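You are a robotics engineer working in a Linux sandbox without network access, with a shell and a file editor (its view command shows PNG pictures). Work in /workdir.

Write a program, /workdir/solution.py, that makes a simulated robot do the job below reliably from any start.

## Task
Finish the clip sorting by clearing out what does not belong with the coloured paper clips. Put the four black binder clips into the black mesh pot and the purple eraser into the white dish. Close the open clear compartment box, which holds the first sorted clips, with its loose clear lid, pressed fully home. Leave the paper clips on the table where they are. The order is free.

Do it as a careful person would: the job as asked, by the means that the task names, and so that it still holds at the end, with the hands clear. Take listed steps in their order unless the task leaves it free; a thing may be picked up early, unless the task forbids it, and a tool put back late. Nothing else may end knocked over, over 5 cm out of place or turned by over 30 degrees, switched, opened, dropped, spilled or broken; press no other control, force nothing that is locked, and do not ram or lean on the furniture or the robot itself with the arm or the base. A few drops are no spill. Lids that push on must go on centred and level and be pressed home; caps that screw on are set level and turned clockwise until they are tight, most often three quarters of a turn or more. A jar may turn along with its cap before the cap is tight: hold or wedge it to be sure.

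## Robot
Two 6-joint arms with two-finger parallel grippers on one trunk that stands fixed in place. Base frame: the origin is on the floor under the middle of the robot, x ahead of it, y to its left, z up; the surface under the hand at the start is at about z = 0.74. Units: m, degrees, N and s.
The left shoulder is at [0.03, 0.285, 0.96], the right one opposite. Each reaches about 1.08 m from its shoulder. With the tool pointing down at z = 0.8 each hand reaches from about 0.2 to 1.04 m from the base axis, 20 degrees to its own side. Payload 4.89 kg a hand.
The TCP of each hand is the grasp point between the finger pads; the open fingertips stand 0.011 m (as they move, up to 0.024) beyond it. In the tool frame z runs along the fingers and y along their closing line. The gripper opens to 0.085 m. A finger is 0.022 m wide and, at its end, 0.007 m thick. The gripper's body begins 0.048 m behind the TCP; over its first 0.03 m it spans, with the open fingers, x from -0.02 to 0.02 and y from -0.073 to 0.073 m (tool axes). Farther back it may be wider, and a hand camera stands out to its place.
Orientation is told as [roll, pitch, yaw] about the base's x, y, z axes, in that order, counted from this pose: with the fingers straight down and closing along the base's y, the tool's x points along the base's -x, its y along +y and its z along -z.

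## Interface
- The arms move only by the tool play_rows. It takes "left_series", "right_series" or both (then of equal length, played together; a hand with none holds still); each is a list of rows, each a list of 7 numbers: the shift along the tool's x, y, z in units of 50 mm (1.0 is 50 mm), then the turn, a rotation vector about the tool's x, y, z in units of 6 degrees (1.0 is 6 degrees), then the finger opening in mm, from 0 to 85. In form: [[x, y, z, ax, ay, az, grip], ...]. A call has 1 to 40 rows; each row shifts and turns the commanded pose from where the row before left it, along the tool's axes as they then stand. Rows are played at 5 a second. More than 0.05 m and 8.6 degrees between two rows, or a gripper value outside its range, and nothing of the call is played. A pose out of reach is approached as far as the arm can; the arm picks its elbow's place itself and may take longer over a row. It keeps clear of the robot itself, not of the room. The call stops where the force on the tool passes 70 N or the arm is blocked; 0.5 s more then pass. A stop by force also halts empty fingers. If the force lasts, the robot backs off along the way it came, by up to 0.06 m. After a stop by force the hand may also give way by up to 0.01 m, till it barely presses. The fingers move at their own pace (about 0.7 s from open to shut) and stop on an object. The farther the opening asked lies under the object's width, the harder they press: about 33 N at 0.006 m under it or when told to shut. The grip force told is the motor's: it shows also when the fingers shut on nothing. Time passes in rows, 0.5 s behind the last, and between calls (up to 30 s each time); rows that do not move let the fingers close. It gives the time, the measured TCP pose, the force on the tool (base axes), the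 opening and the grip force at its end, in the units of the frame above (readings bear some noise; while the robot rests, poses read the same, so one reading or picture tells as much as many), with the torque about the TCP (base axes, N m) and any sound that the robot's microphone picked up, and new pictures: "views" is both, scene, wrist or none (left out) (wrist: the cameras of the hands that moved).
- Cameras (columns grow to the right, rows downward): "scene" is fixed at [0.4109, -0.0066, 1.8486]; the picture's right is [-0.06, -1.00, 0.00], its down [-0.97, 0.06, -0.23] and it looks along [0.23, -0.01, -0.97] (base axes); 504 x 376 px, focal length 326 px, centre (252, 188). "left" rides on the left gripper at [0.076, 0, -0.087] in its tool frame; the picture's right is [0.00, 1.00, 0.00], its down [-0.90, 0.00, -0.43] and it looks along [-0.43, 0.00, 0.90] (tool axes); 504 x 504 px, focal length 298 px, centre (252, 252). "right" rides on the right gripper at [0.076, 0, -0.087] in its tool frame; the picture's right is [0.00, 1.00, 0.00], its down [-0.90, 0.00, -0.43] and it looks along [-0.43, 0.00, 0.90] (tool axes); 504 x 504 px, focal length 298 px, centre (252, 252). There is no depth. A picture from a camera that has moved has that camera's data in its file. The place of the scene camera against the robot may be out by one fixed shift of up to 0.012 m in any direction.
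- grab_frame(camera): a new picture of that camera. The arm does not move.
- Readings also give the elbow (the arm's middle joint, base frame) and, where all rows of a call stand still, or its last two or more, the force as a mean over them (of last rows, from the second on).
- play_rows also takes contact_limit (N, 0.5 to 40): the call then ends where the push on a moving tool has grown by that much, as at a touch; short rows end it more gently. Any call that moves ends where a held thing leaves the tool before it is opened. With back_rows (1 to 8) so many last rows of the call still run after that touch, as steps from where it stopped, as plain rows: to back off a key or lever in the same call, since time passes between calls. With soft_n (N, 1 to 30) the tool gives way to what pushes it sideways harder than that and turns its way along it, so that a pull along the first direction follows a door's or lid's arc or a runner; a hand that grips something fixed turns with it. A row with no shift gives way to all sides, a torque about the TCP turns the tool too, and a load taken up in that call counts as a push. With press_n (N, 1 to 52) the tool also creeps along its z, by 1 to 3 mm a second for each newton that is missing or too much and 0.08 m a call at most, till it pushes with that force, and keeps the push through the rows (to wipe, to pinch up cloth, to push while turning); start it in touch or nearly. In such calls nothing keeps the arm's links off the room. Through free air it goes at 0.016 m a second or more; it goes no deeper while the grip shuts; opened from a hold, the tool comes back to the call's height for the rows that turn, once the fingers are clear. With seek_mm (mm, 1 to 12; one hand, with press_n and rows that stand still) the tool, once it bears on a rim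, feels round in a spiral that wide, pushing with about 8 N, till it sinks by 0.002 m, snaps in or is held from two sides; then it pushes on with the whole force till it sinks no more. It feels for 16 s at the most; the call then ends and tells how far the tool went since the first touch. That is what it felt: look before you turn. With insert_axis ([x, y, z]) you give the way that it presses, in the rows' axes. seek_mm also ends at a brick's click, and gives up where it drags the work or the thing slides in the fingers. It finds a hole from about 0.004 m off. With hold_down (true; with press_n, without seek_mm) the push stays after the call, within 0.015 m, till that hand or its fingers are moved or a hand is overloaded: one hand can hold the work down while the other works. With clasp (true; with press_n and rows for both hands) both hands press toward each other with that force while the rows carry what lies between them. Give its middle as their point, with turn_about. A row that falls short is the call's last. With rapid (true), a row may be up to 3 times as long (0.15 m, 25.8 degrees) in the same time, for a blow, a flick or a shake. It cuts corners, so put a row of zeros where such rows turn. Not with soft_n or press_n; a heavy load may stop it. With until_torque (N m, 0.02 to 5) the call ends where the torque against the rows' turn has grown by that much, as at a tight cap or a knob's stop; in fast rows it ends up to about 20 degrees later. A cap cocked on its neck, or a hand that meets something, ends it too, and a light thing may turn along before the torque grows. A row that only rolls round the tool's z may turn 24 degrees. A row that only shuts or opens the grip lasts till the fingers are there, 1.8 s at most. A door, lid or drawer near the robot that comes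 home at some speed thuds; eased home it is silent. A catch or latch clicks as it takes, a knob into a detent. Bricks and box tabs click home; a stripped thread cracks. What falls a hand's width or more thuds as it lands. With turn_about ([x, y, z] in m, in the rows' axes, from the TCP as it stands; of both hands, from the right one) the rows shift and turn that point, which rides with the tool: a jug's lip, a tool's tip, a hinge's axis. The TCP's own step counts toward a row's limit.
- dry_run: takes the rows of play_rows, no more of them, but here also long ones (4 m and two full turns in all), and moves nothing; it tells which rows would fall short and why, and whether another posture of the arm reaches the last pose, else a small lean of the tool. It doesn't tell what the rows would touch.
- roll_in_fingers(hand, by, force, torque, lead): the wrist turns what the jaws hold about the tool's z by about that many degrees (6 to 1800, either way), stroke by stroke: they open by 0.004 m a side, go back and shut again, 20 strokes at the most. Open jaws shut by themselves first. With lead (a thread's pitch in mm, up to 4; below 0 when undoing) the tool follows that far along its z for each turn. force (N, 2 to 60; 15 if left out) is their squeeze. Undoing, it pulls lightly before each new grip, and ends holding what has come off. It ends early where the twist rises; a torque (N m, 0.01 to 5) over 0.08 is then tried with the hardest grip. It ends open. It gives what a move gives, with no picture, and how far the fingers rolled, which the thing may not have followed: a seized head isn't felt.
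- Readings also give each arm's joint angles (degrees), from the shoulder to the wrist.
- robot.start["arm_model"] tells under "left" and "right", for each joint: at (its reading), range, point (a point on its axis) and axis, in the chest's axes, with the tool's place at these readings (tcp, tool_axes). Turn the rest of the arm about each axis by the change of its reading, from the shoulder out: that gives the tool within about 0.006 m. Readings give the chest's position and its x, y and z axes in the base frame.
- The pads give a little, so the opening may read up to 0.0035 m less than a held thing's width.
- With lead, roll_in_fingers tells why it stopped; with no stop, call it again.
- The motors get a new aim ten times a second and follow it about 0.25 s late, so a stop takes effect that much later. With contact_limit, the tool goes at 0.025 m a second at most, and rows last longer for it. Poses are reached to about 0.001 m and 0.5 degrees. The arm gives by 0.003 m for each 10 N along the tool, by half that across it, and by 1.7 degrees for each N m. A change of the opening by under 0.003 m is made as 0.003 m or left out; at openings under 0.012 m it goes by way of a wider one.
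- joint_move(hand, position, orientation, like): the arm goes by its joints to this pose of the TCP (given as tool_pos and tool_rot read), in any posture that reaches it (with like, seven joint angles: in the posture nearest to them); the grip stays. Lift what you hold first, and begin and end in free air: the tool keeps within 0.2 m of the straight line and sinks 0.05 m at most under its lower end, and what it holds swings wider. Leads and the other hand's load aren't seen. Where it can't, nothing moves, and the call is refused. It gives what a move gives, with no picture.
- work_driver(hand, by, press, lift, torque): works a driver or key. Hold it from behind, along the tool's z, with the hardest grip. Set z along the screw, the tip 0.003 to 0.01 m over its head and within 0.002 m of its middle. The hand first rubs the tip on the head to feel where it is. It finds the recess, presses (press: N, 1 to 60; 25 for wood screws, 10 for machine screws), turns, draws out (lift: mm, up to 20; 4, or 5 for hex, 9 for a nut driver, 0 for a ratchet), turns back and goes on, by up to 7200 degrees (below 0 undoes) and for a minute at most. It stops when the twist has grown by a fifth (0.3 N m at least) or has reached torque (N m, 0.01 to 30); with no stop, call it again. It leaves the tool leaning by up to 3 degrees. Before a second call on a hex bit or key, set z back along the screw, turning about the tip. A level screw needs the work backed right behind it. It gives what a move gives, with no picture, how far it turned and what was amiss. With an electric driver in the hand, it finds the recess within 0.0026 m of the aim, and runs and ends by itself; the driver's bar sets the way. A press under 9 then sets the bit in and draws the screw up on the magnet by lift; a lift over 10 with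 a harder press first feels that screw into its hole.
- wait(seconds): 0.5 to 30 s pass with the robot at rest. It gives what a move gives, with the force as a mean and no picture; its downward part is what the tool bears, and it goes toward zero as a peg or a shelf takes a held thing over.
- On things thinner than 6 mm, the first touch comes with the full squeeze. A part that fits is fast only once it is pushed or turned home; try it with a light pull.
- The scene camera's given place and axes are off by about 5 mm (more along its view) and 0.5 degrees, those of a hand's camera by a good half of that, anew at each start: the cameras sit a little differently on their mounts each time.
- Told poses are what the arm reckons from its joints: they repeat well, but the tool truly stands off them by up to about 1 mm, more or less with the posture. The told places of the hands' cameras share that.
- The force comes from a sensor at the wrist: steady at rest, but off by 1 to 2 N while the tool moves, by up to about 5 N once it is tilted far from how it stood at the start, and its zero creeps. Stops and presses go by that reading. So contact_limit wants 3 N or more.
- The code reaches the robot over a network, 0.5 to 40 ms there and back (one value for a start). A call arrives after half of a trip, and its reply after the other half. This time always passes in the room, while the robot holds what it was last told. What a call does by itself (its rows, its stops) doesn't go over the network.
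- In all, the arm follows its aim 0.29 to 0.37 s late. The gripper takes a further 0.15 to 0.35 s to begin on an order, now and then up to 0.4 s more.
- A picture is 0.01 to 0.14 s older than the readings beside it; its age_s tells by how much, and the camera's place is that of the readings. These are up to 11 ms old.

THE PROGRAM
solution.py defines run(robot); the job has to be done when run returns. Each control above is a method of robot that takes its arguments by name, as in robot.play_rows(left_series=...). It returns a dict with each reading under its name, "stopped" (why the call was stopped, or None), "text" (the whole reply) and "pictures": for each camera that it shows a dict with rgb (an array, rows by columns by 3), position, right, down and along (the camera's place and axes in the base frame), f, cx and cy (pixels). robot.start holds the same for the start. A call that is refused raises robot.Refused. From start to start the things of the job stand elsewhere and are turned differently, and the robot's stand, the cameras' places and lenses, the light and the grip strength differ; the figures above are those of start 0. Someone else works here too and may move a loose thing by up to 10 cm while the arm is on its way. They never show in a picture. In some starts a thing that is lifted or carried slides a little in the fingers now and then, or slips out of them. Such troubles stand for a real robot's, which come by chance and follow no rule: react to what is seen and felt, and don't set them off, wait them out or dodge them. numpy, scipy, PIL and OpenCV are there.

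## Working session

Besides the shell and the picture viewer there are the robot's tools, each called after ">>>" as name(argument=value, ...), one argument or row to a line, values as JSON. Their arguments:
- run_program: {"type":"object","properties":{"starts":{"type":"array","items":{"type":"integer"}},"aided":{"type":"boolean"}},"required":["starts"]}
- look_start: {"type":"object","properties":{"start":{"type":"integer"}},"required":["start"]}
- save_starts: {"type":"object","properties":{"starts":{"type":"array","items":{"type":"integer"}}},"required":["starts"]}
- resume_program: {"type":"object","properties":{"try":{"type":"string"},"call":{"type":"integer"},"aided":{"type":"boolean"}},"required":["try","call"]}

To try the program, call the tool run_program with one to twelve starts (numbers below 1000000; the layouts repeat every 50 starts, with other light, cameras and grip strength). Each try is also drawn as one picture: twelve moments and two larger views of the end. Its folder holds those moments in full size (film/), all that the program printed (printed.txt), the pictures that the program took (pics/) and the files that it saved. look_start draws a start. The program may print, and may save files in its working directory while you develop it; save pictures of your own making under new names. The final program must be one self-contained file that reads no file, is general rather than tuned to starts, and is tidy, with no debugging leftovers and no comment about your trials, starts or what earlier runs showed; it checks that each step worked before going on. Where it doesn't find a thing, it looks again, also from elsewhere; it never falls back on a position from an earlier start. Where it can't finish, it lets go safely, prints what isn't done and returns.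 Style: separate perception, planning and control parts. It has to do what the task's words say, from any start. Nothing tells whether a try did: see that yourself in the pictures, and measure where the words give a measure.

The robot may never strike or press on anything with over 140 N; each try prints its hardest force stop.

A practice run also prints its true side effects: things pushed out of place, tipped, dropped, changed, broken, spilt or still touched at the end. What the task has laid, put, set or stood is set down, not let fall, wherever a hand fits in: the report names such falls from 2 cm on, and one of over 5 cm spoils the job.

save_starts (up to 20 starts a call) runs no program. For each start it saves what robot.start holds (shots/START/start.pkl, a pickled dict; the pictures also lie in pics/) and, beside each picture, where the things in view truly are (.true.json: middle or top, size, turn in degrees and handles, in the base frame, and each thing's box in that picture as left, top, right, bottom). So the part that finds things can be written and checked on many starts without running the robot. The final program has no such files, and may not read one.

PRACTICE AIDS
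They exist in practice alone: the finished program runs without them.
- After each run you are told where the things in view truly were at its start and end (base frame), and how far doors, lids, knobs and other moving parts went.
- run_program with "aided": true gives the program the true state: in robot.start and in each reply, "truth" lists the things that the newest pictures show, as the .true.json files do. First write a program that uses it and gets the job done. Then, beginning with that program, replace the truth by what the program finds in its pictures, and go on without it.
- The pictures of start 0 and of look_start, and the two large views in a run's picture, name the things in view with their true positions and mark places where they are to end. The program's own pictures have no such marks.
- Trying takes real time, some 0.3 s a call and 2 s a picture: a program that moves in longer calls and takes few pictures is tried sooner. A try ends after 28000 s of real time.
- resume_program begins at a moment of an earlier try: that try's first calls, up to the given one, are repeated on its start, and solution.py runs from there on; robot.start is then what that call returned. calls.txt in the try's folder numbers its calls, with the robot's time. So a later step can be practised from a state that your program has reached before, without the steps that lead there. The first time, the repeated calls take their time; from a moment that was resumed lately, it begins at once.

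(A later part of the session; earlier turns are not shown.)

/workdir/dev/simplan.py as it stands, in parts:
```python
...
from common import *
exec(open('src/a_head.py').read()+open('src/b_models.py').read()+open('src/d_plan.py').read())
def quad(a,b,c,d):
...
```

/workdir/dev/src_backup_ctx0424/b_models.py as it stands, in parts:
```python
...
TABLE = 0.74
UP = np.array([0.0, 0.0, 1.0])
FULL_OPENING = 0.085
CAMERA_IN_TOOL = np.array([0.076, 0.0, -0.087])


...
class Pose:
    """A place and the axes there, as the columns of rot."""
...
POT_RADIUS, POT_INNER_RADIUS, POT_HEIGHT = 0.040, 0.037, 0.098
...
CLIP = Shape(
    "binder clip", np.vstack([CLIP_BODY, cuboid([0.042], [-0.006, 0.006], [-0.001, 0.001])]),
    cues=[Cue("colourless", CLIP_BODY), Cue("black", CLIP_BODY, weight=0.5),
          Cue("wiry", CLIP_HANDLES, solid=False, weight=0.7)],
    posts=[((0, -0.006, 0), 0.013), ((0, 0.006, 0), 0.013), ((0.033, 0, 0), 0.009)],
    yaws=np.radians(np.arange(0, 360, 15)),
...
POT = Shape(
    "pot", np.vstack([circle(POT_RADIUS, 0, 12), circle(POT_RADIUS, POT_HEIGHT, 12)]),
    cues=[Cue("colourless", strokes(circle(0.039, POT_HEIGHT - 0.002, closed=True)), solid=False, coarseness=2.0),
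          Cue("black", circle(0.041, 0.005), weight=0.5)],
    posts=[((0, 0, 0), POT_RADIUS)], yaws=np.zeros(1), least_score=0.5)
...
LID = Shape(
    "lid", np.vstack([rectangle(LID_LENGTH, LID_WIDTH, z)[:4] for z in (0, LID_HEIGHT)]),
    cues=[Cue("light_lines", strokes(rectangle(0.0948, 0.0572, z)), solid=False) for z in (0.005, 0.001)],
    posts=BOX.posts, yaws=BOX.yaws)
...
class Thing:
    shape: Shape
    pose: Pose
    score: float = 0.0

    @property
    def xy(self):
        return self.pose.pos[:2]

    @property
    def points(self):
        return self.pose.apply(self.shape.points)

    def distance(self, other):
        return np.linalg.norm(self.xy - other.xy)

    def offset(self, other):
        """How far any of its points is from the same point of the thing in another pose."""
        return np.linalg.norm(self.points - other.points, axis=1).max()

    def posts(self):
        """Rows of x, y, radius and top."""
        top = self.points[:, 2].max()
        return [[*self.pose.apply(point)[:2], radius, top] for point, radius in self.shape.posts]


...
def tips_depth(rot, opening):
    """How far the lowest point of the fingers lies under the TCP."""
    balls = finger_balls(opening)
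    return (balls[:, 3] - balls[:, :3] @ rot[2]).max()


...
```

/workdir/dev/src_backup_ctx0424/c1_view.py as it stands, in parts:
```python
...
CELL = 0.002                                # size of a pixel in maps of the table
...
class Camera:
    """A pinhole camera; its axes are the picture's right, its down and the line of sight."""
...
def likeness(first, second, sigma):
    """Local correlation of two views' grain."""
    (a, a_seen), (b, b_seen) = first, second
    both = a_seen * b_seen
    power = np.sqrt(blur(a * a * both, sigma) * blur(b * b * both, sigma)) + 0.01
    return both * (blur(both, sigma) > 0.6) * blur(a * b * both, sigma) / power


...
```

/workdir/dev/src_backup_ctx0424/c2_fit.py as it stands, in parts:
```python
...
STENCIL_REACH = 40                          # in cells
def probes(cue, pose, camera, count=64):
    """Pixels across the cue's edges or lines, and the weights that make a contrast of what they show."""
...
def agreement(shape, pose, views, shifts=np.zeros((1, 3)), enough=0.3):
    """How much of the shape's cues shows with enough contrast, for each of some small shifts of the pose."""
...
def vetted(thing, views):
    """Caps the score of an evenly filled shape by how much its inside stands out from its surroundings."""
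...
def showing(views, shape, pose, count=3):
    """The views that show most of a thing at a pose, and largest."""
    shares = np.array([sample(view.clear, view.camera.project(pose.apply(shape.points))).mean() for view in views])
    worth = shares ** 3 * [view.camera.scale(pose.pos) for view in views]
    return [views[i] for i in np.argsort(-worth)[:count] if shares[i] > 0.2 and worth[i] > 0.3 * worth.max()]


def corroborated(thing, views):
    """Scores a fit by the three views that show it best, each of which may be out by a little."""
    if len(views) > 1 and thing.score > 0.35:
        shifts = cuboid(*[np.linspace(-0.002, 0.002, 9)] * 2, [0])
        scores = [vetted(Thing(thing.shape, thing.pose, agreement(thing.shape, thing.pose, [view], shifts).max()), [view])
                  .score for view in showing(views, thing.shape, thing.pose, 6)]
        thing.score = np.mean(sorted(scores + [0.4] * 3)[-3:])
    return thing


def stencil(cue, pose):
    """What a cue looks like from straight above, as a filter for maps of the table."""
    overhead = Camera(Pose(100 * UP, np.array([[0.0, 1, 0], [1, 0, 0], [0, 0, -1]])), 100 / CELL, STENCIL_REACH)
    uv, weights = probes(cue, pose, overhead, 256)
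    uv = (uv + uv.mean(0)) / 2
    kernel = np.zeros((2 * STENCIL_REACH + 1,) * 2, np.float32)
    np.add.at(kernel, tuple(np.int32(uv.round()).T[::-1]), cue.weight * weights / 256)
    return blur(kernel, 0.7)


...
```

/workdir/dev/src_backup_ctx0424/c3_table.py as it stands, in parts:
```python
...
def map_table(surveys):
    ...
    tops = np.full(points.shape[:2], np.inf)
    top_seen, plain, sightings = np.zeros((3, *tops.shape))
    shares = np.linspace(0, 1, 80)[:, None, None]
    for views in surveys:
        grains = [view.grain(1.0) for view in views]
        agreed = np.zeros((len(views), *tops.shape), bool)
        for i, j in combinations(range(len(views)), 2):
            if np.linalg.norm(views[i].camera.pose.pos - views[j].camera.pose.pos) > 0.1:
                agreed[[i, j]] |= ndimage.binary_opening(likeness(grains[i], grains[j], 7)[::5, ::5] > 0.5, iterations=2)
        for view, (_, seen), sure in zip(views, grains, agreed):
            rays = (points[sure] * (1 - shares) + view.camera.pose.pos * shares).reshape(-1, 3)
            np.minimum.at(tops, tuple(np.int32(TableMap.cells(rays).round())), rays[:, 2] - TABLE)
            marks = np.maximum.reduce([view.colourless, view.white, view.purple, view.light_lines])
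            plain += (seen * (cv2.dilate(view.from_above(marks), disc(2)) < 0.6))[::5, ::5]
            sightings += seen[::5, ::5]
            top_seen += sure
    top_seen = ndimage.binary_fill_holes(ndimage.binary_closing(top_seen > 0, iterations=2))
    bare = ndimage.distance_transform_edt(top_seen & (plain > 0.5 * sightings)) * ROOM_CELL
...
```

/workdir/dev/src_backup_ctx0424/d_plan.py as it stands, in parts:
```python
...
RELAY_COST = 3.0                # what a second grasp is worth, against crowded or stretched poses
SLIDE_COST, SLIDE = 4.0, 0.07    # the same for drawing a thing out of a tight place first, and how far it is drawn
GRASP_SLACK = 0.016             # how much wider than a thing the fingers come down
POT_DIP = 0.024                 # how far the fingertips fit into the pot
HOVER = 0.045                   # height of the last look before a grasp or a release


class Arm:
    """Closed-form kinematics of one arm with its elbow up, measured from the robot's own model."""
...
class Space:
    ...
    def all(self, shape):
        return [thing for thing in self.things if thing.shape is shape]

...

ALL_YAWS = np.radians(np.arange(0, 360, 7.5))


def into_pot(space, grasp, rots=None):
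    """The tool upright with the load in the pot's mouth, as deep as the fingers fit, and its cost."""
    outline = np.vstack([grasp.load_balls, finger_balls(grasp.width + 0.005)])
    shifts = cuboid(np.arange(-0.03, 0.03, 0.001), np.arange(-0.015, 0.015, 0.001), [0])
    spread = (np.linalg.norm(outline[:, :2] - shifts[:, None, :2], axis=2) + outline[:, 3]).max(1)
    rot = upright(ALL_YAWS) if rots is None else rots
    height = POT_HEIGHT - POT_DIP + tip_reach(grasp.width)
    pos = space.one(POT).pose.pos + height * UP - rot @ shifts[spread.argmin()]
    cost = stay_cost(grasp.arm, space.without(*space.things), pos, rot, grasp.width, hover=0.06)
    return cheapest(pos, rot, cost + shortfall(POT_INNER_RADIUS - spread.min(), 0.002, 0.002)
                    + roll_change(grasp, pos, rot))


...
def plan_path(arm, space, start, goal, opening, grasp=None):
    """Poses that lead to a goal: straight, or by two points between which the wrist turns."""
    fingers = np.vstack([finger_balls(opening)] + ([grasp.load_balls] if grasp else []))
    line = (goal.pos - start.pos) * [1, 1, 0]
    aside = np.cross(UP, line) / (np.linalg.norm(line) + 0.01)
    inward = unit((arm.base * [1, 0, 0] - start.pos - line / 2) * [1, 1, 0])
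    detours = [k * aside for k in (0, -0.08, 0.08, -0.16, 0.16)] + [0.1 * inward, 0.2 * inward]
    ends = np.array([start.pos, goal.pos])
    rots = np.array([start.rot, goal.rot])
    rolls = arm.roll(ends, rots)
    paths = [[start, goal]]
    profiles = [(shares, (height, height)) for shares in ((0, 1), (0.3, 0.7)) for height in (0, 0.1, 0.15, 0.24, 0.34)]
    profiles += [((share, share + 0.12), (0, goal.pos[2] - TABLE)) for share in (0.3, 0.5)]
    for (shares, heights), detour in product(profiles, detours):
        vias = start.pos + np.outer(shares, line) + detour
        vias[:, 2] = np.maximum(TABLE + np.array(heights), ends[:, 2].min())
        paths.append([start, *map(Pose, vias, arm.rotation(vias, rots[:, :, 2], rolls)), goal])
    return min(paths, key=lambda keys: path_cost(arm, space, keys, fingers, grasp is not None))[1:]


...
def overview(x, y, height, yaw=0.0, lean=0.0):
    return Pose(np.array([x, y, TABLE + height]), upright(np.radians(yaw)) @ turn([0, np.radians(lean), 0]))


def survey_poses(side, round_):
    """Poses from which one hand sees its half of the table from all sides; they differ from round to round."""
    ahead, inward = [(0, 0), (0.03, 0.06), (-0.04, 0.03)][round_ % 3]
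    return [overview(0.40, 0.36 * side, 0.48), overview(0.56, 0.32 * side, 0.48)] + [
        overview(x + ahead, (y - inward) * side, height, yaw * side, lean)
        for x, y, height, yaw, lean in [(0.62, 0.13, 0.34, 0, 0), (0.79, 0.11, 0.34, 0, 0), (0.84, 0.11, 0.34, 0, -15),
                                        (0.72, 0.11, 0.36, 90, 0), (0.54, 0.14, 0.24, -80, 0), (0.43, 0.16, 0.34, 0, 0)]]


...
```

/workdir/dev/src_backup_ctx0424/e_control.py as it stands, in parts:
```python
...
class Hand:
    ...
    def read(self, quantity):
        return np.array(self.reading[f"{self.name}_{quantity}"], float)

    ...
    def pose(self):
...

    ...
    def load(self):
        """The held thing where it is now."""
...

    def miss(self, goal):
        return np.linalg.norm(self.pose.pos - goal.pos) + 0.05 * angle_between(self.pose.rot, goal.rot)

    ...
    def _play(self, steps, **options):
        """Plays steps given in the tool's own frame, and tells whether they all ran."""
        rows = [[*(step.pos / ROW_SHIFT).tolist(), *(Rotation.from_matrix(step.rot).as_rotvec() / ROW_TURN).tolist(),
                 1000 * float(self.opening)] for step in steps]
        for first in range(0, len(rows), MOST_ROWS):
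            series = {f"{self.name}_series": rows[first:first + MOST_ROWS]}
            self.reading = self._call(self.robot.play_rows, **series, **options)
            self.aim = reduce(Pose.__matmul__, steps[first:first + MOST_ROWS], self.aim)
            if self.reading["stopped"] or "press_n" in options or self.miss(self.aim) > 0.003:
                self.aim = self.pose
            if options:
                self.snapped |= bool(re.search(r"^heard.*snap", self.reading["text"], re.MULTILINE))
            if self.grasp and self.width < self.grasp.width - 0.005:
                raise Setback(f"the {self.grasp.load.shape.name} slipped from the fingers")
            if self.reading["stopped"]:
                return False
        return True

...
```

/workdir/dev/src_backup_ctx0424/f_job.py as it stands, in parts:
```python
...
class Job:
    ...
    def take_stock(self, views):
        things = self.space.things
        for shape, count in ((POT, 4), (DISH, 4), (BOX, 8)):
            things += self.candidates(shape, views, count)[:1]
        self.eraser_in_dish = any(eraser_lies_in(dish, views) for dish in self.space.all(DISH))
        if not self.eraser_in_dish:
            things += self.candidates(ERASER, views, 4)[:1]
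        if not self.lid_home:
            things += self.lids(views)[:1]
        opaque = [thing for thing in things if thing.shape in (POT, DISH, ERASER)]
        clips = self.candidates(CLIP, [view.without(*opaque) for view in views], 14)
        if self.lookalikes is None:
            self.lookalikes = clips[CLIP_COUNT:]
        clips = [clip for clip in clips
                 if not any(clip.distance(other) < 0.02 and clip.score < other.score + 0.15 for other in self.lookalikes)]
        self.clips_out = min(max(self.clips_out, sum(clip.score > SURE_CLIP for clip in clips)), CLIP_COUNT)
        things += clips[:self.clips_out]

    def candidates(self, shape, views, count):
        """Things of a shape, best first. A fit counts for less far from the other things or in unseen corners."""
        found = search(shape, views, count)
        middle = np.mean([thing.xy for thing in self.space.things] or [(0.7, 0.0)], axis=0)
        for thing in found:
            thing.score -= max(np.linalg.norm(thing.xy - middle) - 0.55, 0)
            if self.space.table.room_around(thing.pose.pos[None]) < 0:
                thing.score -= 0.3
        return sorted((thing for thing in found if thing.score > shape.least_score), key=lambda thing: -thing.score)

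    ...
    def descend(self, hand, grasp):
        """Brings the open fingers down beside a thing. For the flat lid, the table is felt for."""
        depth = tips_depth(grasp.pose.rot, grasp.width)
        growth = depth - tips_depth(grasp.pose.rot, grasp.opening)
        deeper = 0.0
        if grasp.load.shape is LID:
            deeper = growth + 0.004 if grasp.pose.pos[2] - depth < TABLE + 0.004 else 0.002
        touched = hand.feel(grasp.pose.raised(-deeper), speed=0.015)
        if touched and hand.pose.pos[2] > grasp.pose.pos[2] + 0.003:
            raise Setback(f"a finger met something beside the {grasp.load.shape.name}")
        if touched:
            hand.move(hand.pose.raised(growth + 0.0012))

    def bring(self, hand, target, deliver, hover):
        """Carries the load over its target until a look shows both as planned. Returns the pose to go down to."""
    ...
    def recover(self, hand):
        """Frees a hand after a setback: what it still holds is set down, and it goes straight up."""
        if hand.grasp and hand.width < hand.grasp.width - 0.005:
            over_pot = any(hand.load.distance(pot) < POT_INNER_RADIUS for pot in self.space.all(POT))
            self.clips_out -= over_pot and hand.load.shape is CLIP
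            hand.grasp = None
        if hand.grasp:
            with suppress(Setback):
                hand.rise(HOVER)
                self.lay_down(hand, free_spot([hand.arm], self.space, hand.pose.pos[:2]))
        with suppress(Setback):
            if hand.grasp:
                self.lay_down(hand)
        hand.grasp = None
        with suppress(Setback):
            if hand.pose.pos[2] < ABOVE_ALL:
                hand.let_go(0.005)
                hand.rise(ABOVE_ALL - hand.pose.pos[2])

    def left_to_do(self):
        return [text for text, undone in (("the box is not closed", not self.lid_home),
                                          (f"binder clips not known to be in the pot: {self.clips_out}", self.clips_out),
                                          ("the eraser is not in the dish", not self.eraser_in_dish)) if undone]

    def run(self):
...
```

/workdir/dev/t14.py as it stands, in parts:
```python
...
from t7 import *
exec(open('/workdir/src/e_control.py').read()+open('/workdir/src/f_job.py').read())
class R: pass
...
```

```bash
cd /workdir && python3 - <<'E'
import re
def sub(path, old, new):
    s=open(path).read()
    assert s.count(old)==1,(path,old,s.count(old))
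    open(path,'w').write(s.replace(old,new))

sub('src/b_models.py','CAMERA_IN_TOOL = np.array([0.076, 0.0, -0.087])\n','')

sub('src/c2_fit.py','''        scores = [vetted(Thing(thing.shape, thing.pose, agreement(thing.shape, thing.pose, [view], shifts).max()), [view])
                  .score for view in showing(views, thing.shape, thing.pose, 6)]
        thing.score = np.mean(sorted(scores + [0.4] * 3)[-3:])
''','''        scores = [0.4] * 3
        for view in showing(views, thing.shape, thing.pose, 6):
            fit = Thing(thing.shape, thing.pose, agreement(thing.shape, thing.pose, [view], shifts).max())
            scores.append(vetted(fit, [view]).score)
        thing.score = np.mean(sorted(scores)[-3:])
''')
sub('src/c2_fit.py','''    overhead = Camera(Pose(100 * UP, np.array([[0.0, 1, 0], [1, 0, 0], [0, 0, -1]])), 100 / CELL, STENCIL_REACH)
    uv, weights = probes(cue, pose, overhead, 256)
''','''    far_above = Pose(100 * UP, np.array([[0.0, 1, 0], [1, 0, 0], [0, 0, -1]]))
    uv, weights = probes(cue, pose, Camera(far_above, 100 / CELL, np.full(2, STENCIL_REACH)), 256)
''')
sub('src/c3_table.py','''                agreed[[i, j]] |= ndimage.binary_opening(likeness(grains[i], grains[j], 7)[::5, ::5] > 0.5, iterations=2)
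''','''                alike = likeness(grains[i], grains[j], 7)[::5, ::5] > 0.5
                agreed[[i, j]] |= ndimage.binary_opening(alike, iterations=2)
''')
sub('src/d_plan.py','''    return [overview(0.40, 0.36 * side, 0.48), overview(0.56, 0.32 * side, 0.48)] + [
        overview(x + ahead, (y - inward) * side, height, yaw * side, lean)
        for x, y, height, yaw, lean in [(0.62, 0.13, 0.34, 0, 0), (0.79, 0.11, 0.34, 0, 0), (0.84, 0.11, 0.34, 0, -15),
                                        (0.72, 0.11, 0.36, 90, 0), (0.54, 0.14, 0.24, -80, 0), (0.43, 0.16, 0.34, 0, 0)]]
''','''    wide = [overview(0.40, 0.36 * side, 0.48), overview(0.56, 0.32 * side, 0.48)]
    close = [(0.62, 0.13, 0.34, 0, 0), (0.79, 0.11, 0.34, 0, 0), (0.84, 0.11, 0.34, 0, -15),
             (0.72, 0.11, 0.36, 90, 0), (0.54, 0.14, 0.24, -80, 0), (0.43, 0.16, 0.34, 0, 0)]
    return wide + [overview(x + ahead, (y - inward) * side, height, yaw * side, lean)
                   for x, y, height, yaw, lean in close]
''')
sub('src/d_plan.py','''    profiles = [(shares, (height, height)) for shares in ((0, 1), (0.3, 0.7)) for height in (0, 0.1, 0.15, 0.24, 0.34)]
''','''    profiles = [(shares, (height, height)) for shares, height in product([(0, 1), (0.3, 0.7)], TRAVEL_HEIGHTS)]
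''')
sub('src/d_plan.py','''SLIDE_COST, SLIDE = 4.0, 0.07    # the same for drawing a thing out of a tight place first, and how far it is drawn
''','''SLIDE_COST = 4.0                # the same for drawing a thing out of a tight place first
SLIDE = 0.07                    # how far it is drawn
''')
sub('src/d_plan.py','''HOVER = 0.045                   # height of the last look before a grasp or a release
''','''HOVER = 0.045                   # height of the last look before a grasp or a release
TRAVEL_HEIGHTS = (0, 0.1, 0.15, 0.19, 0.24, 0.34)
ALL_YAWS = np.radians(np.arange(0, 360, 7.5))
''')
sub('src/d_plan.py','''ALL_YAWS = np.radians(np.arange(0, 360, 7.5))


def into_pot''','''def into_pot''')
sub('src/f_job.py','''        clips = [clip for clip in clips
                 if not any(clip.distance(other) < 0.02 and clip.score < other.score + 0.15 for other in self.lookalikes)]
''','''        clips = [clip for clip in clips if not self.is_lookalike(clip)]
''')
sub('src/f_job.py','''    def candidates(self, shape, views, count):
''','''    def is_lookalike(self, clip):
        return any(clip.distance(other) < 0.02 and clip.score < other.score + 0.15 for other in self.lookalikes)

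    def candidates(self, shape, views, count):
''')
sub('src/f_job.py','''        return [text for text, undone in (("the box is not closed", not self.lid_home),
                                          (f"binder clips not known to be in the pot: {self.clips_out}", self.clips_out),
                                          ("the eraser is not in the dish", not self.eraser_in_dish)) if undone]
''','''        parts = [(self.lid_home, "the box is not closed"),
                 (self.clips_out == 0, f"binder clips not known to be in the pot: {self.clips_out}"),
                 (self.eraser_in_dish, "the eraser is not in the dish")]
        return [complaint for done, complaint in parts if not done]
''')
sub('src/f_job.py','''            over_pot = any(hand.load.distance(pot) < POT_INNER_RADIUS for pot in self.space.all(POT))
            self.clips_out -= over_pot and hand.load.shape is CLIP
            hand.grasp = None
''','''            over_pot = any(hand.load.distance(pot) < POT_INNER_RADIUS for pot in self.space.all(POT))
            if over_pot and hand.load.shape is CLIP:
                self.clips_out -= 1
            hand.grasp = None
''')
sub('src/f_job.py','''        """Brings the open fingers down beside a thing. For the flat lid, the table is felt for."""
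        depth = tips_depth(grasp.pose.rot, grasp.width)
        growth = depth - tips_depth(grasp.pose.rot, grasp.opening)
        deeper = 0.0
        if grasp.load.shape is LID:
            deeper = growth + 0.004 if grasp.pose.pos[2] - depth < TABLE + 0.004 else 0.002
        touched''','''        """Brings the open fingers down beside a thing.

        The lid is so flat that the table under it is felt for. After a touch the hand backs off by as much as the
        fingers will grow longer in closing.
        """
        depth = tips_depth(grasp.pose.rot, grasp.width)
        growth = depth - tips_depth(grasp.pose.rot, grasp.opening)
        near_table = grasp.pose.pos[2] - depth < TABLE + 0.004
        if grasp.load.shape is LID:
            deeper = growth + 0.004 if near_table else 0.002
        else:
            deeper = 0.0
        touched''')
sub('src/e_control.py','''            if self.grasp and self.width < self.grasp.width - 0.005:
                raise Setback''','''            if self.lost_load:
                raise Setback''')
sub('src/e_control.py','''    def miss(self, goal):
''','''    @property
    def lost_load(self):
        """Whether the fingers have closed past the width of what they held."""
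        return self.grasp is not None and self.width < self.grasp.width - 0.005

    def miss(self, goal):
''')
sub('src/f_job.py','''        if hand.grasp and hand.width < hand.grasp.width - 0.005:
''','''        if hand.lost_load:
''')
E
dev/build.sh dev/trace.py; awk 'length>120{print FILENAME": "FNR": "length}' src/*.py; tail -c 200 src/f_job.py | xxd | tail -2
```

```text
1730 solution.pybash: xxd: command not found
```

>>> run_program(
  starts=[113,114,115,116,117,118,119,120,121,122],
  aided=true,
)

```text
start 113: the program ran to its end; ended at 604 s after 255 calls; force stops 0; side effects: none; picture: runs/025_start113/film.png
truly, at the start (base frame, m): compartment box middle [0.49, 0.103, 0.75], turned -90.0 degrees; binder clip middle [0.873, -0.104, 0.748], turned -165.0 degrees; pen pot middle [0.738, -0.145, 0.789], turned -27.0 degrees; binder clip middle [0.774, 0.002, 0.748], turned 109.0 degrees; binder clip middle [0.839, 0.198, 0.748], turned -132.0 degrees; binder clip middle [0.606, 0.045, 0.748], turned -32.0 degrees; eraser middle [0.834, 0.098, 0.746], turned 6.0 degrees; weighing dish middle [1.023, -0.069, 0.752], turned 2.0 degrees; power key middle [0.718, -0.245, 0.757], slid to -0.0 (shut 0.0, open 0.002); tare key middle [0.718, -0.325, 0.757], slid to -0.0 (shut 0.0, open 0.002); counting scale middle [0.76, -0.285, 0.751], turned -90.0 degrees; paper clip middle [0.503, 0.13, 0.743], turned -90.0 degrees; paper clip middle [0.477, 0.131, 0.743], turned -90.0 degrees; paper clip middle [0.503, 0.069, 0.743], turned -90.0 degrees; paper clip middle [0.477, 0.069, 0.743], turned -90.0 degrees; pick-up magnet middle [0.75, -0.51, 0.77], turned -90.0 degrees
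truly, at the end (base frame, m): compartment box middle [0.494, 0.098, 0.75], turned -90.0 degrees; binder clip middle [0.734, -0.141, 0.752], turned -161.0 degrees; pen pot middle [0.737, -0.142, 0.789], turned -22.0 degrees; binder clip middle [0.741, -0.152, 0.75], turned -61.0 degrees; binder clip middle [0.741, -0.147, 0.775], turned 60.0 degrees; binder clip middle [0.73, -0.142, 0.767], turned -48.0 degrees; eraser middle [1.024, -0.069, 0.761], turned 21.0 degrees; weighing dish middle [1.024, -0.069, 0.752], turned 3.0 degrees
truly, parts that move: power key slides from 0 (shut) to 2 (open) mm: -0 at the start, -0 to -0 on the way, -0 at the end; tare key slides from 0 (shut) to 2 (open) mm: -0 at the start, -0 to -0 on the way, -0 at the end; blue-edged board turns from 4 (shut) to -50 (open) degrees: 0 at the start, 0 to 0 on the way, 0 at the end
Looking again, since the binder clip slipped from the fingers.
Looking again, since the binder clip slipped from the fingers.
The job is done.

start 114: the program ran to its end; ended at 386 s after 166 calls; force stops 0; side effects: none; picture: runs/025_start114/film.png
truly, at the start (base frame, m): compartment box middle [0.44, 0.153, 0.75], turned -90.0 degrees; binder clip middle [0.825, -0.087, 0.748], turned 0.0 degrees; pen pot middle [0.547, -0.17, 0.789], turned 167.0 degrees; binder clip middle [0.699, 0.022, 0.748], turned -81.0 degrees; binder clip middle [0.762, 0.248, 0.748], turned -84.0 degrees; binder clip middle [0.571, 0.076, 0.748], turned -178.0 degrees; eraser middle [0.772, 0.334, 0.746], turned -2.0 degrees; weighing dish middle [0.944, -0.117, 0.752], turned -151.0 degrees; paper clip middle [0.453, 0.181, 0.743], turned -90.0 degrees; paper clip middle [0.427, 0.181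, 0.743], turned -90.0 degrees; paper clip middle [0.453, 0.119, 0.743], turned -90.0 degrees; power key middle [0.668, -0.195, 0.757], slid to -0.0 (shut 0.0, open 0.002); paper clip middle [0.427, 0.119, 0.743], turned -90.0 degrees; tare key middle [0.668, -0.275, 0.757], slid to -0.0 (shut 0.0, open 0.002); counting scale middle [0.71, -0.235, 0.751], turned -90.0 degrees; box lid middle [0.49, -0.01, 0.743], turned -90.0 degrees
truly, at the end (base frame, m): compartment box middle [0.445, 0.148, 0.75], turned -90.0 degrees; binder clip middle [0.548, -0.176, 0.762], turned 55.0 degrees; pen pot middle [0.546, -0.171, 0.789], turned 167.0 degrees; binder clip middle [0.54, -0.172, 0.752], turned -81.0 degrees; binder clip middle [0.553, -0.171, 0.772], turned -116.0 degrees; binder clip middle [0.553, -0.169, 0.756], turned 171.0 degrees; eraser middle [0.945, -0.118, 0.762], turned -30.0 degrees; weighing dish middle [0.945, -0.117, 0.752], turned -151.0 degrees
truly, parts that move: power key slides from 0 (shut) to 2 (open) mm: -0 at the start, -0 to -0 on the way, -0 at the end; tare key slides from 0 (shut) to 2 (open) mm: -0 at the start, -0 to -0 on the way, -0 at the end; blue-edged board turns from 4 (shut) to -50 (open) degrees: 0 at the start, 0 to 0 on the way, 0 at the end; wide cable flap turns from 0 (shut) to 100 (open) degrees: -0 at the start, -0 to -0 on the way, -0 at the end
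The job is done.

start 115: the program ran to its end; ended at 400 s after 172 calls; force stops 0; side effects: none; picture: runs/025_start115/film.png
truly, at the start (base frame, m): compartment box middle [0.49, 0.103, 0.75], turned -90.0 degrees; binder clip middle [0.891, -0.08, 0.748], turned -29.0 degrees; pen pot middle [0.613, -0.215, 0.789], turned 53.0 degrees; binder clip middle [0.769, -0.059, 0.748], turned -148.0 degrees; binder clip middle [0.808, 0.24, 0.748], turned 124.0 degrees; binder clip middle [0.717, 0.022, 0.748], turned -59.0 degrees; eraser middle [0.789, -0.125, 0.746], turned -16.0 degrees; weighing dish middle [0.927, -0.302, 0.752], turned -148.0 degrees; paper clip middle [0.503, 0.13, 0.743], turned -90.0 degrees; paper clip middle [0.477, 0.131, 0.743], turned -90.0 degrees; paper clip middle [0.503, 0.069, 0.743], turned -90.0 degrees; paper clip middle [0.477, 0.069, 0.743], turned -90.0 degrees; tare key middle [0.718, -0.325, 0.757], slid to -0.0 (shut 0.0, open 0.002); box lid middle [0.54, -0.06, 0.743], turned -90.0 degrees; power key middle [0.718, -0.245, 0.757], slid to -0.0 (shut 0.0, open 0.002); counting scale middle [0.76, -0.285, 0.751], turned -90.0 degrees
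truly, at the end (base frame, m): compartment box middle [0.495, 0.097, 0.75], turned -90.0 degrees; binder clip middle [0.626, -0.217, 0.763], turned -23.0 degrees; pen pot middle [0.613, -0.216, 0.789], turned 52.0 degrees; binder clip middle [0.612, -0.21, 0.752], turned -166.0 degrees; binder clip middle [0.61, -0.203, 0.77], turned 90.0 degrees; binder clip middle [0.615, -0.223, 0.756], turned -54.0 degrees; eraser middle [0.927, -0.304, 0.762], turned -59.0 degrees; weighing dish middle [0.927, -0.304, 0.752], turned -148.0 degrees
truly, parts that move: tare key slides from 0 (shut) to 2 (open) mm: -0 at the start, -0 to -0 on the way, -0 at the end; power key slides from 0 (shut) to 2 (open) mm: -0 at the start, -0 to -0 on the way, -0 at the end; blue-edged board turns from 4 (shut) to -50 (open) degrees: 0 at the start, 0 to 0 on the way, 0 at the end
The job is done.

start 116: the program ran to its end; ended at 397 s after 169 calls; force stops 0; side effects: none; picture: runs/025_start116/film.png
truly, at the start (base frame, m): compartment box middle [0.44, 0.053, 0.75], turned -90.0 degrees; binder clip middle [0.809, -0.149, 0.748], turned 32.0 degrees; pen pot middle [0.498, -0.397, 0.789], turned -62.0 degrees; binder clip middle [0.727, -0.092, 0.748], turned -75.0 degrees; binder clip middle [0.802, 0.168, 0.748], turned -157.0 degrees; binder clip middle [0.584, -0.04, 0.748], turned -86.0 degrees; eraser middle [0.889, 0.178, 0.746], turned 16.0 degrees; weighing dish middle [0.993, -0.264, 0.752], turned 139.0 degrees; paper clip middle [0.453, 0.081, 0.743], turned -90.0 degrees; paper clip middle [0.427, 0.081, 0.743], turned -90.0 degrees; paper clip middle [0.453, 0.019, 0.743], turned -90.0 degrees; paper clip middle [0.427, 0.019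, 0.743], turned -90.0 degrees; box lid middle [0.49, -0.11, 0.743], turned -90.0 degrees; power key middle [0.668, -0.295, 0.757], slid to -0.0 (shut 0.0, open 0.002); tare key middle [0.668, -0.375, 0.757], slid to -0.0 (shut 0.0, open 0.002); paper clip middle [0.812, 0.0, 0.741], turned -85.0 degrees
truly, at the end (base frame, m): compartment box middle [0.445, 0.048, 0.75], turned -90.0 degrees; binder clip middle [0.51, -0.393, 0.762], turned -18.0 degrees; pen pot middle [0.497, -0.395, 0.789], turned -67.0 degrees; binder clip middle [0.492, -0.393, 0.764], turned -122.0 degrees; binder clip middle [0.504, -0.404, 0.776], turned 130.0 degrees; binder clip middle [0.497, -0.397, 0.752], turned -135.0 degrees; eraser middle [0.994, -0.265, 0.762], turned -2.0 degrees; weighing dish middle [0.994, -0.265, 0.752], turned 139.0 degrees
truly, parts that move: power key slides from 0 (shut) to 2 (open) mm: -0 at the start, -0 to -0 on the way, -0 at the end; tare key slides from 0 (shut) to 2 (open) mm: -0 at the start, -0 to -0 on the way, -0 at the end; blue-edged board turns from 4 (shut) to -50 (open) degrees: 0 at the start, 0 to 0 on the way, 0 at the end; wide cable flap turns from 0 (shut) to 100 (open) degrees: -0 at the start, -0 to -0 on the way, -0 at the end
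The job is done.

start 117: the program ran to its end; ended at 427 s after 178 calls; force stops 0; side effects: none; picture: runs/025_start117/film.png
truly, at the start (base frame, m): compartment box middle [0.39, 0.103, 0.75], turned -90.0 degrees; binder clip middle [0.802, -0.102, 0.748], turned -88.0 degrees; pen pot middle [0.53, -0.232, 0.789], turned -103.0 degrees; binder clip middle [0.664, -0.083, 0.748], turned -94.0 degrees; binder clip middle [0.723, 0.154, 0.748], turned 153.0 degrees; binder clip middle [0.476, 0.02, 0.748], turned 20.0 degrees; eraser middle [0.739, 0.272, 0.746], turned -75.0 degrees; weighing dish middle [0.94, -0.145, 0.752], turned 54.0 degrees; tare key middle [0.618, -0.325, 0.757], slid to -0.0 (shut 0.0, open 0.002); counting scale middle [0.66, -0.285, 0.751], turned -90.0 degrees; power key middle [0.618, -0.245, 0.757], slid to -0.0 (shut 0.0, open 0.002); pick-up magnet middle [0.65, -0.51, 0.77], turned -90.0 degrees; short cardboard screen middle [0.938, -0.496, 0.935], turned -90.0 degrees; computer mouse middle [0.85, -0.448, 0.763], turned -82.0 degrees; paper clip middle [0.403, 0.131, 0.743], turned -90.0 degrees; paper clip middle [0.377, 0.131, 0.743], turned -90.0 degrees
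truly, at the end (base frame, m): compartment box middle [0.395, 0.098, 0.75], turned -90.0 degrees; binder clip middle [0.536, -0.222, 0.763], turned -92.0 degrees; pen pot middle [0.529, -0.233, 0.789], turned -103.0 degrees; binder clip middle [0.532, -0.236, 0.752], turned -103.0 degrees; binder clip middle [0.535, -0.241, 0.772], turned 129.0 degrees; binder clip middle [0.541, -0.231, 0.756], turned 0.0 degrees; eraser middle [0.941, -0.145, 0.762], turned -126.0 degrees; weighing dish middle [0.94, -0.145, 0.752], turned 54.0 degrees
truly, parts that move: tare key slides from 0 (shut) to 2 (open) mm: -0 at the start, -0 to -0 on the way, -0 at the end; power key slides from 0 (shut) to 2 (open) mm: -0 at the start, -0 to -0 on the way, -0 at the end; blue-edged board turns from 4 (shut) to -50 (open) degrees: 0 at the start, 0 to 0 on the way, 0 at the end; wide cable flap turns from 0 (shut) to 100 (open) degrees: -0 at the start, -0 to -0 on the way, -0 at the end; narrow cable flap turns from 0 (shut) to 100 (open) degrees: -0 at the start, -0 to -0 on the way, -0 at the end
The job is done.

start 118: the program ran to its end; ended at 407 s after 170 calls; force stops 0; side effects: none; picture: runs/025_start118/film.png
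truly, at the start (base frame, m): compartment box middle [0.44, 0.103, 0.75], turned -90.0 degrees; binder clip middle [0.825, -0.114, 0.748], turned 105.0 degrees; pen pot middle [0.434, -0.271, 0.789], turned 13.0 degrees; binder clip middle [0.693, -0.039, 0.748], turned 91.0 degrees; binder clip middle [0.797, 0.268, 0.748], turned -53.0 degrees; binder clip middle [0.673, 0.04, 0.748], turned 67.0 degrees; eraser middle [0.67, 0.115, 0.746], turned -84.0 degrees; weighing dish middle [0.994, -0.08, 0.752], turned 111.0 degrees; paper clip middle [0.453, 0.131, 0.743], turned -90.0 degrees; paper clip middle [0.427, 0.131, 0.743], turned -90.0 degrees; paper clip middle [0.453, 0.069, 0.743], turned -90.0 degrees; paper clip middle [0.427, 0.069, 0.743], turned -90.0 degrees; power key middle [0.668, -0.245, 0.757], slid to -0.0 (shut 0.0, open 0.002); tare key middle [0.668, -0.325, 0.757], slid to -0.0 (shut 0.0, open 0.002); box lid middle [0.49, -0.06, 0.743], turned -90.0 degrees; counting scale middle [0.71, -0.285, 0.751], turned -90.0 degrees
truly, at the end (base frame, m): compartment box middle [0.445, 0.098, 0.75], turned -90.0 degrees; binder clip middle [0.42, -0.265, 0.761], turned 127.0 degrees; pen pot middle [0.435, -0.271, 0.789], turned 13.0 degrees; binder clip middle [0.427, -0.271, 0.775], turned -99.0 degrees; binder clip middle [0.438, -0.269, 0.764], turned 36.0 degrees; eraser middle [1.001, -0.08, 0.761], turned -147.0 degrees; weighing dish middle [0.994, -0.08, 0.752], turned 111.0 degrees
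truly, parts that move: power key slides from 0 (shut) to 2 (open) mm: -0 at the start, -0 to -0 on the way, -0 at the end; tare key slides from 0 (shut) to 2 (open) mm: -0 at the start, -0 to -0 on the way, -0 at the end; blue-edged board turns from 4 (shut) to -50 (open) degrees: 0 at the start, 0 to 0 on the way, 0 at the end; wide cable flap turns from 0 (shut) to 100 (open) degrees: -0 at the start, -0 to -0 on the way, -0 at the end; narrow cable flap turns from 0 (shut) to 100 (open) degrees: -0 at the start, -0 to -0 on the way, -0 at the end
The job is done.

start 119: the program ran to its end; ended at 400 s after 173 calls; force stops 0; side effects: none; picture: runs/025_start119/film.png
truly, at the start (base frame, m): compartment box middle [0.54, 0.103, 0.75], turned -90.0 degrees; binder clip middle [0.94, -0.09, 0.748], turned -90.0 degrees; pen pot middle [0.524, -0.246, 0.789], turned 6.0 degrees; binder clip middle [0.867, -0.03, 0.748], turned -4.0 degrees; binder clip middle [0.909, 0.236, 0.748], turned -2.0 degrees; binder clip middle [0.719, 0.027, 0.748], turned 70.0 degrees; eraser middle [0.784, -0.037, 0.746], turned 158.0 degrees; weighing dish middle [0.948, -0.264, 0.752], turned -10.0 degrees; tare key middle [0.768, -0.325, 0.757], slid to -0.0 (shut 0.0, open 0.002); power key middle [0.768, -0.245, 0.757], slid to -0.0 (shut 0.0, open 0.002); paper clip middle [0.553, 0.13, 0.743], turned -90.0 degrees; paper clip middle [0.527, 0.13, 0.743], turned -90.0 degrees; counting scale middle [0.81, -0.285, 0.751], turned -90.0 degrees; paper clip middle [0.553, 0.069, 0.743], turned -90.0 degrees; paper clip middle [0.527, 0.069, 0.743], turned -90.0 degrees; box lid middle [0.59, -0.06, 0.743], turned -90.0 degrees
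truly, at the end (base frame, m): compartment box middle [0.545, 0.099, 0.75], turned -90.0 degrees; binder clip middle [0.534, -0.237, 0.761], turned -106.0 degrees; pen pot middle [0.526, -0.248, 0.789], turned 7.0 degrees; binder clip middle [0.517, -0.237, 0.758], turned -30.0 degrees; binder clip middle [0.539, -0.241, 0.766], turned -38.0 degrees; binder clip middle [0.517, -0.252, 0.752], turned 26.0 degrees; eraser middle [0.948, -0.263, 0.763], turned 127.0 degrees; weighing dish middle [0.948, -0.263, 0.752], turned -10.0 degrees
truly, parts that move: tare key slides from 0 (shut) to 2 (open) mm: -0 at the start, -0 to -0 on the way, -0 at the end; power key slides from 0 (shut) to 2 (open) mm: -0 at the start, -0 to -0 on the way, -0 at the end; blue-edged board turns from 4 (shut) to -50 (open) degrees: 0 at the start, 0 to 0 on the way, 0 at the end; wide cable flap turns from 0 (shut) to 100 (open) degrees: -0 at the start, -0 to -0 on the way, -0 at the end
The job is done.

start 120: the program ran to its end; ended at 616 s after 255 calls; force stops 0; side effects: none; picture: runs/025_start120/film.png
truly, at the start (base frame, m): compartment box middle [0.49, 0.053, 0.75], turned -90.0 degrees; binder clip middle [0.844, -0.208, 0.748], turned -5.0 degrees; pen pot middle [0.535, -0.365, 0.789], turned -174.0 degrees; binder clip middle [0.775, -0.098, 0.748], turned -41.0 degrees; binder clip middle [0.823, 0.147, 0.748], turned -40.0 degrees; binder clip middle [0.673, -0.047, 0.748], turned -94.0 degrees; eraser middle [0.989, 0.131, 0.746], turned 74.0 degrees; weighing dish middle [0.877, -0.327, 0.752], turned 85.0 degrees; paper clip middle [0.503, 0.08, 0.743], turned -90.0 degrees; paper clip middle [0.477, 0.081, 0.743], turned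 -90.0 degrees; paper clip middle [0.503, 0.019, 0.743], turned -90.0 degrees; paper clip middle [0.477, 0.019, 0.743], turned -90.0 degrees; box lid middle [0.54, -0.11, 0.743], turned -90.0 degrees; power key middle [0.718, -0.295, 0.757], slid to -0.0 (shut 0.0, open 0.002)
truly, at the end (base frame, m): compartment box middle [0.495, 0.048, 0.75], turned -90.0 degrees; binder clip middle [0.537, -0.365, 0.752], turned -25.0 degrees; pen pot middle [0.535, -0.366, 0.789], turned -174.0 degrees; binder clip middle [0.545, -0.364, 0.764], turned -49.0 degrees; binder clip middle [0.543, -0.35, 0.771], turned -76.0 degrees; binder clip middle [0.54, -0.358, 0.757], turned -131.0 degrees; eraser middle [0.878, -0.327, 0.761], turned 87.0 degrees; weighing dish middle [0.877, -0.327, 0.752], turned 85.0 degrees
truly, parts that move: power key slides from 0 (shut) to 2 (open) mm: -0 at the start, -0 to -0 on the way, -0 at the end; blue-edged board turns from 4 (shut) to -50 (open) degrees: 0 at the start, 0 to 1.5 on the way, 1.5 at the end; tare key slides from 0 (shut) to 2 (open) mm: -0 at the start, -0 to -0 on the way, -0 at the end; wide cable flap turns from 0 (shut) to 100 (open) degrees: -0 at the start, -0 to -0 on the way, -0 at the end; narrow cable flap turns from 0 (shut) to 100 (open) degrees: -0 at the start, -0 to -0 on the way, -0 at the end
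Looking again, since the binder clip slipped from the fingers.
Looking again, since the eraser slipped from the fingers.
The job is done.

start 121: the program ran to its end; ended at 411 s after 181 calls; force stops 0; side effects: none; picture: runs/025_start121/film.png
truly, at the start (base frame, m): compartment box middle [0.49, 0.103, 0.75], turned -90.0 degrees; binder clip middle [0.872, -0.105, 0.748], turned 112.0 degrees; pen pot middle [0.687, -0.138, 0.789], turned 104.0 degrees; binder clip middle [0.819, -0.027, 0.748], turned -122.0 degrees; binder clip middle [0.878, 0.204, 0.748], turned -44.0 degrees; binder clip middle [0.655, 0.021, 0.748], turned -69.0 degrees; eraser middle [0.732, 0.241, 0.746], turned -17.0 degrees; weighing dish middle [0.915, -0.2, 0.752], turned 145.0 degrees; power key middle [0.718, -0.245, 0.757], slid to -0.0 (shut 0.0, open 0.002); tare key middle [0.718, -0.325, 0.757], slid to -0.0 (shut 0.0, open 0.002); box lid middle [0.54, -0.06, 0.743], turned -90.0 degrees; paper clip middle [0.503, 0.13, 0.743], turned -90.0 degrees; counting scale middle [0.76, -0.285, 0.751], turned -90.0 degrees; paper clip middle [0.477, 0.131, 0.743], turned -90.0 degrees; paper clip middle [0.503, 0.069, 0.743], turned -90.0 degrees; paper clip middle [0.477, 0.069, 0.743], turned -90.0 degrees
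truly, at the end (base frame, m): compartment box middle [0.491, 0.104, 0.75], turned -91.0 degrees; binder clip middle [0.687, -0.138, 0.763], turned 99.0 degrees; pen pot middle [0.683, -0.135, 0.789], turned 108.0 degrees; binder clip middle [0.687, -0.131, 0.758], turned -169.0 degrees; binder clip middle [0.691, -0.14, 0.773], turned -73.0 degrees; binder clip middle [0.68, -0.134, 0.752], turned -86.0 degrees; eraser middle [0.918, -0.202, 0.762], turned -48.0 degrees; weighing dish middle [0.918, -0.202, 0.752], turned 145.0 degrees
truly, parts that move: power key slides from 0 (shut) to 2 (open) mm: -0 at the start, -0 to -0 on the way, -0 at the end; tare key slides from 0 (shut) to 2 (open) mm: -0 at the start, -0 to -0 on the way, -0 at the end; blue-edged board turns from 4 (shut) to -50 (open) degrees: 0 at the start, 0 to 0 on the way, 0 at the end
The job is done.

start 122: the program ran to its end; ended at 589 s after 253 calls; force stops 0; side effects: none; picture: runs/025_start122/film.png
truly, at the start (base frame, m): compartment box middle [0.49, 0.053, 0.75], turned -90.0 degrees; binder clip middle [0.89, -0.14, 0.748], turned -90.0 degrees; pen pot middle [0.767, -0.181, 0.789], turned 1.0 degrees; binder clip middle [0.754, -0.09, 0.748], turned 68.0 degrees; binder clip middle [0.867, 0.134, 0.748], turned -39.0 degrees; binder clip middle [0.618, -0.039, 0.748], turned 94.0 degrees; eraser middle [0.829, 0.053, 0.746], turned 73.0 degrees; weighing dish middle [1.022, -0.239, 0.752], turned -68.0 degrees; power key middle [0.718, -0.295, 0.757], slid to -0.0 (shut 0.0, open 0.002); tare key middle [0.718, -0.375, 0.757], slid to -0.0 (shut 0.0, open 0.002); counting scale middle [0.76, -0.335, 0.751], turned -90.0 degrees;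 paper clip middle [0.503, 0.08, 0.743], turned -90.0 degrees; paper clip middle [0.477, 0.081, 0.743], turned -90.0 degrees; box lid middle [0.54, -0.11, 0.743], turned -90.0 degrees; outer white lead middle [0.868, 0.355, 0.743]; inner white lead middle [0.858, 0.377, 0.743]
truly, at the end (base frame, m): compartment box middle [0.495, 0.048, 0.75], turned -90.0 degrees; binder clip middle [0.765, -0.193, 0.746], turned 64.0 degrees; pen pot middle [0.767, -0.18, 0.789], turned -1.0 degrees; binder clip middle [0.775, -0.164, 0.769], turned 15.0 degrees; binder clip middle [0.772, -0.181, 0.774], turned -39.0 degrees; binder clip middle [0.782, -0.197, 0.76], turned -93.0 degrees; eraser middle [1.023, -0.239, 0.761], turned 17.0 degrees; weighing dish middle [1.022, -0.239, 0.752], turned -68.0 degrees
truly, parts that move: power key slides from 0 (shut) to 2 (open) mm: -0 at the start, -0 to -0 on the way, -0 at the end; tare key slides from 0 (shut) to 2 (open) mm: -0 at the start, -0 to -0 on the way, -0 at the end; blue-edged board turns from 4 (shut) to -50 (open) degrees: 0 at the start, 0 to 0 on the way, 0 at the end; wide cable flap turns from 0 (shut) to 100 (open) degrees: -0 at the start, -0 to -0 on the way, -0 at the end; narrow cable flap turns from 0 (shut) to 100 (open) degrees: -0 at the start, -0 to -0 on the way, -0 at the end
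Looking again, since the eraser slipped from the fingers.
Looking again, since the eraser slipped from the fingers.
The job is done.
```

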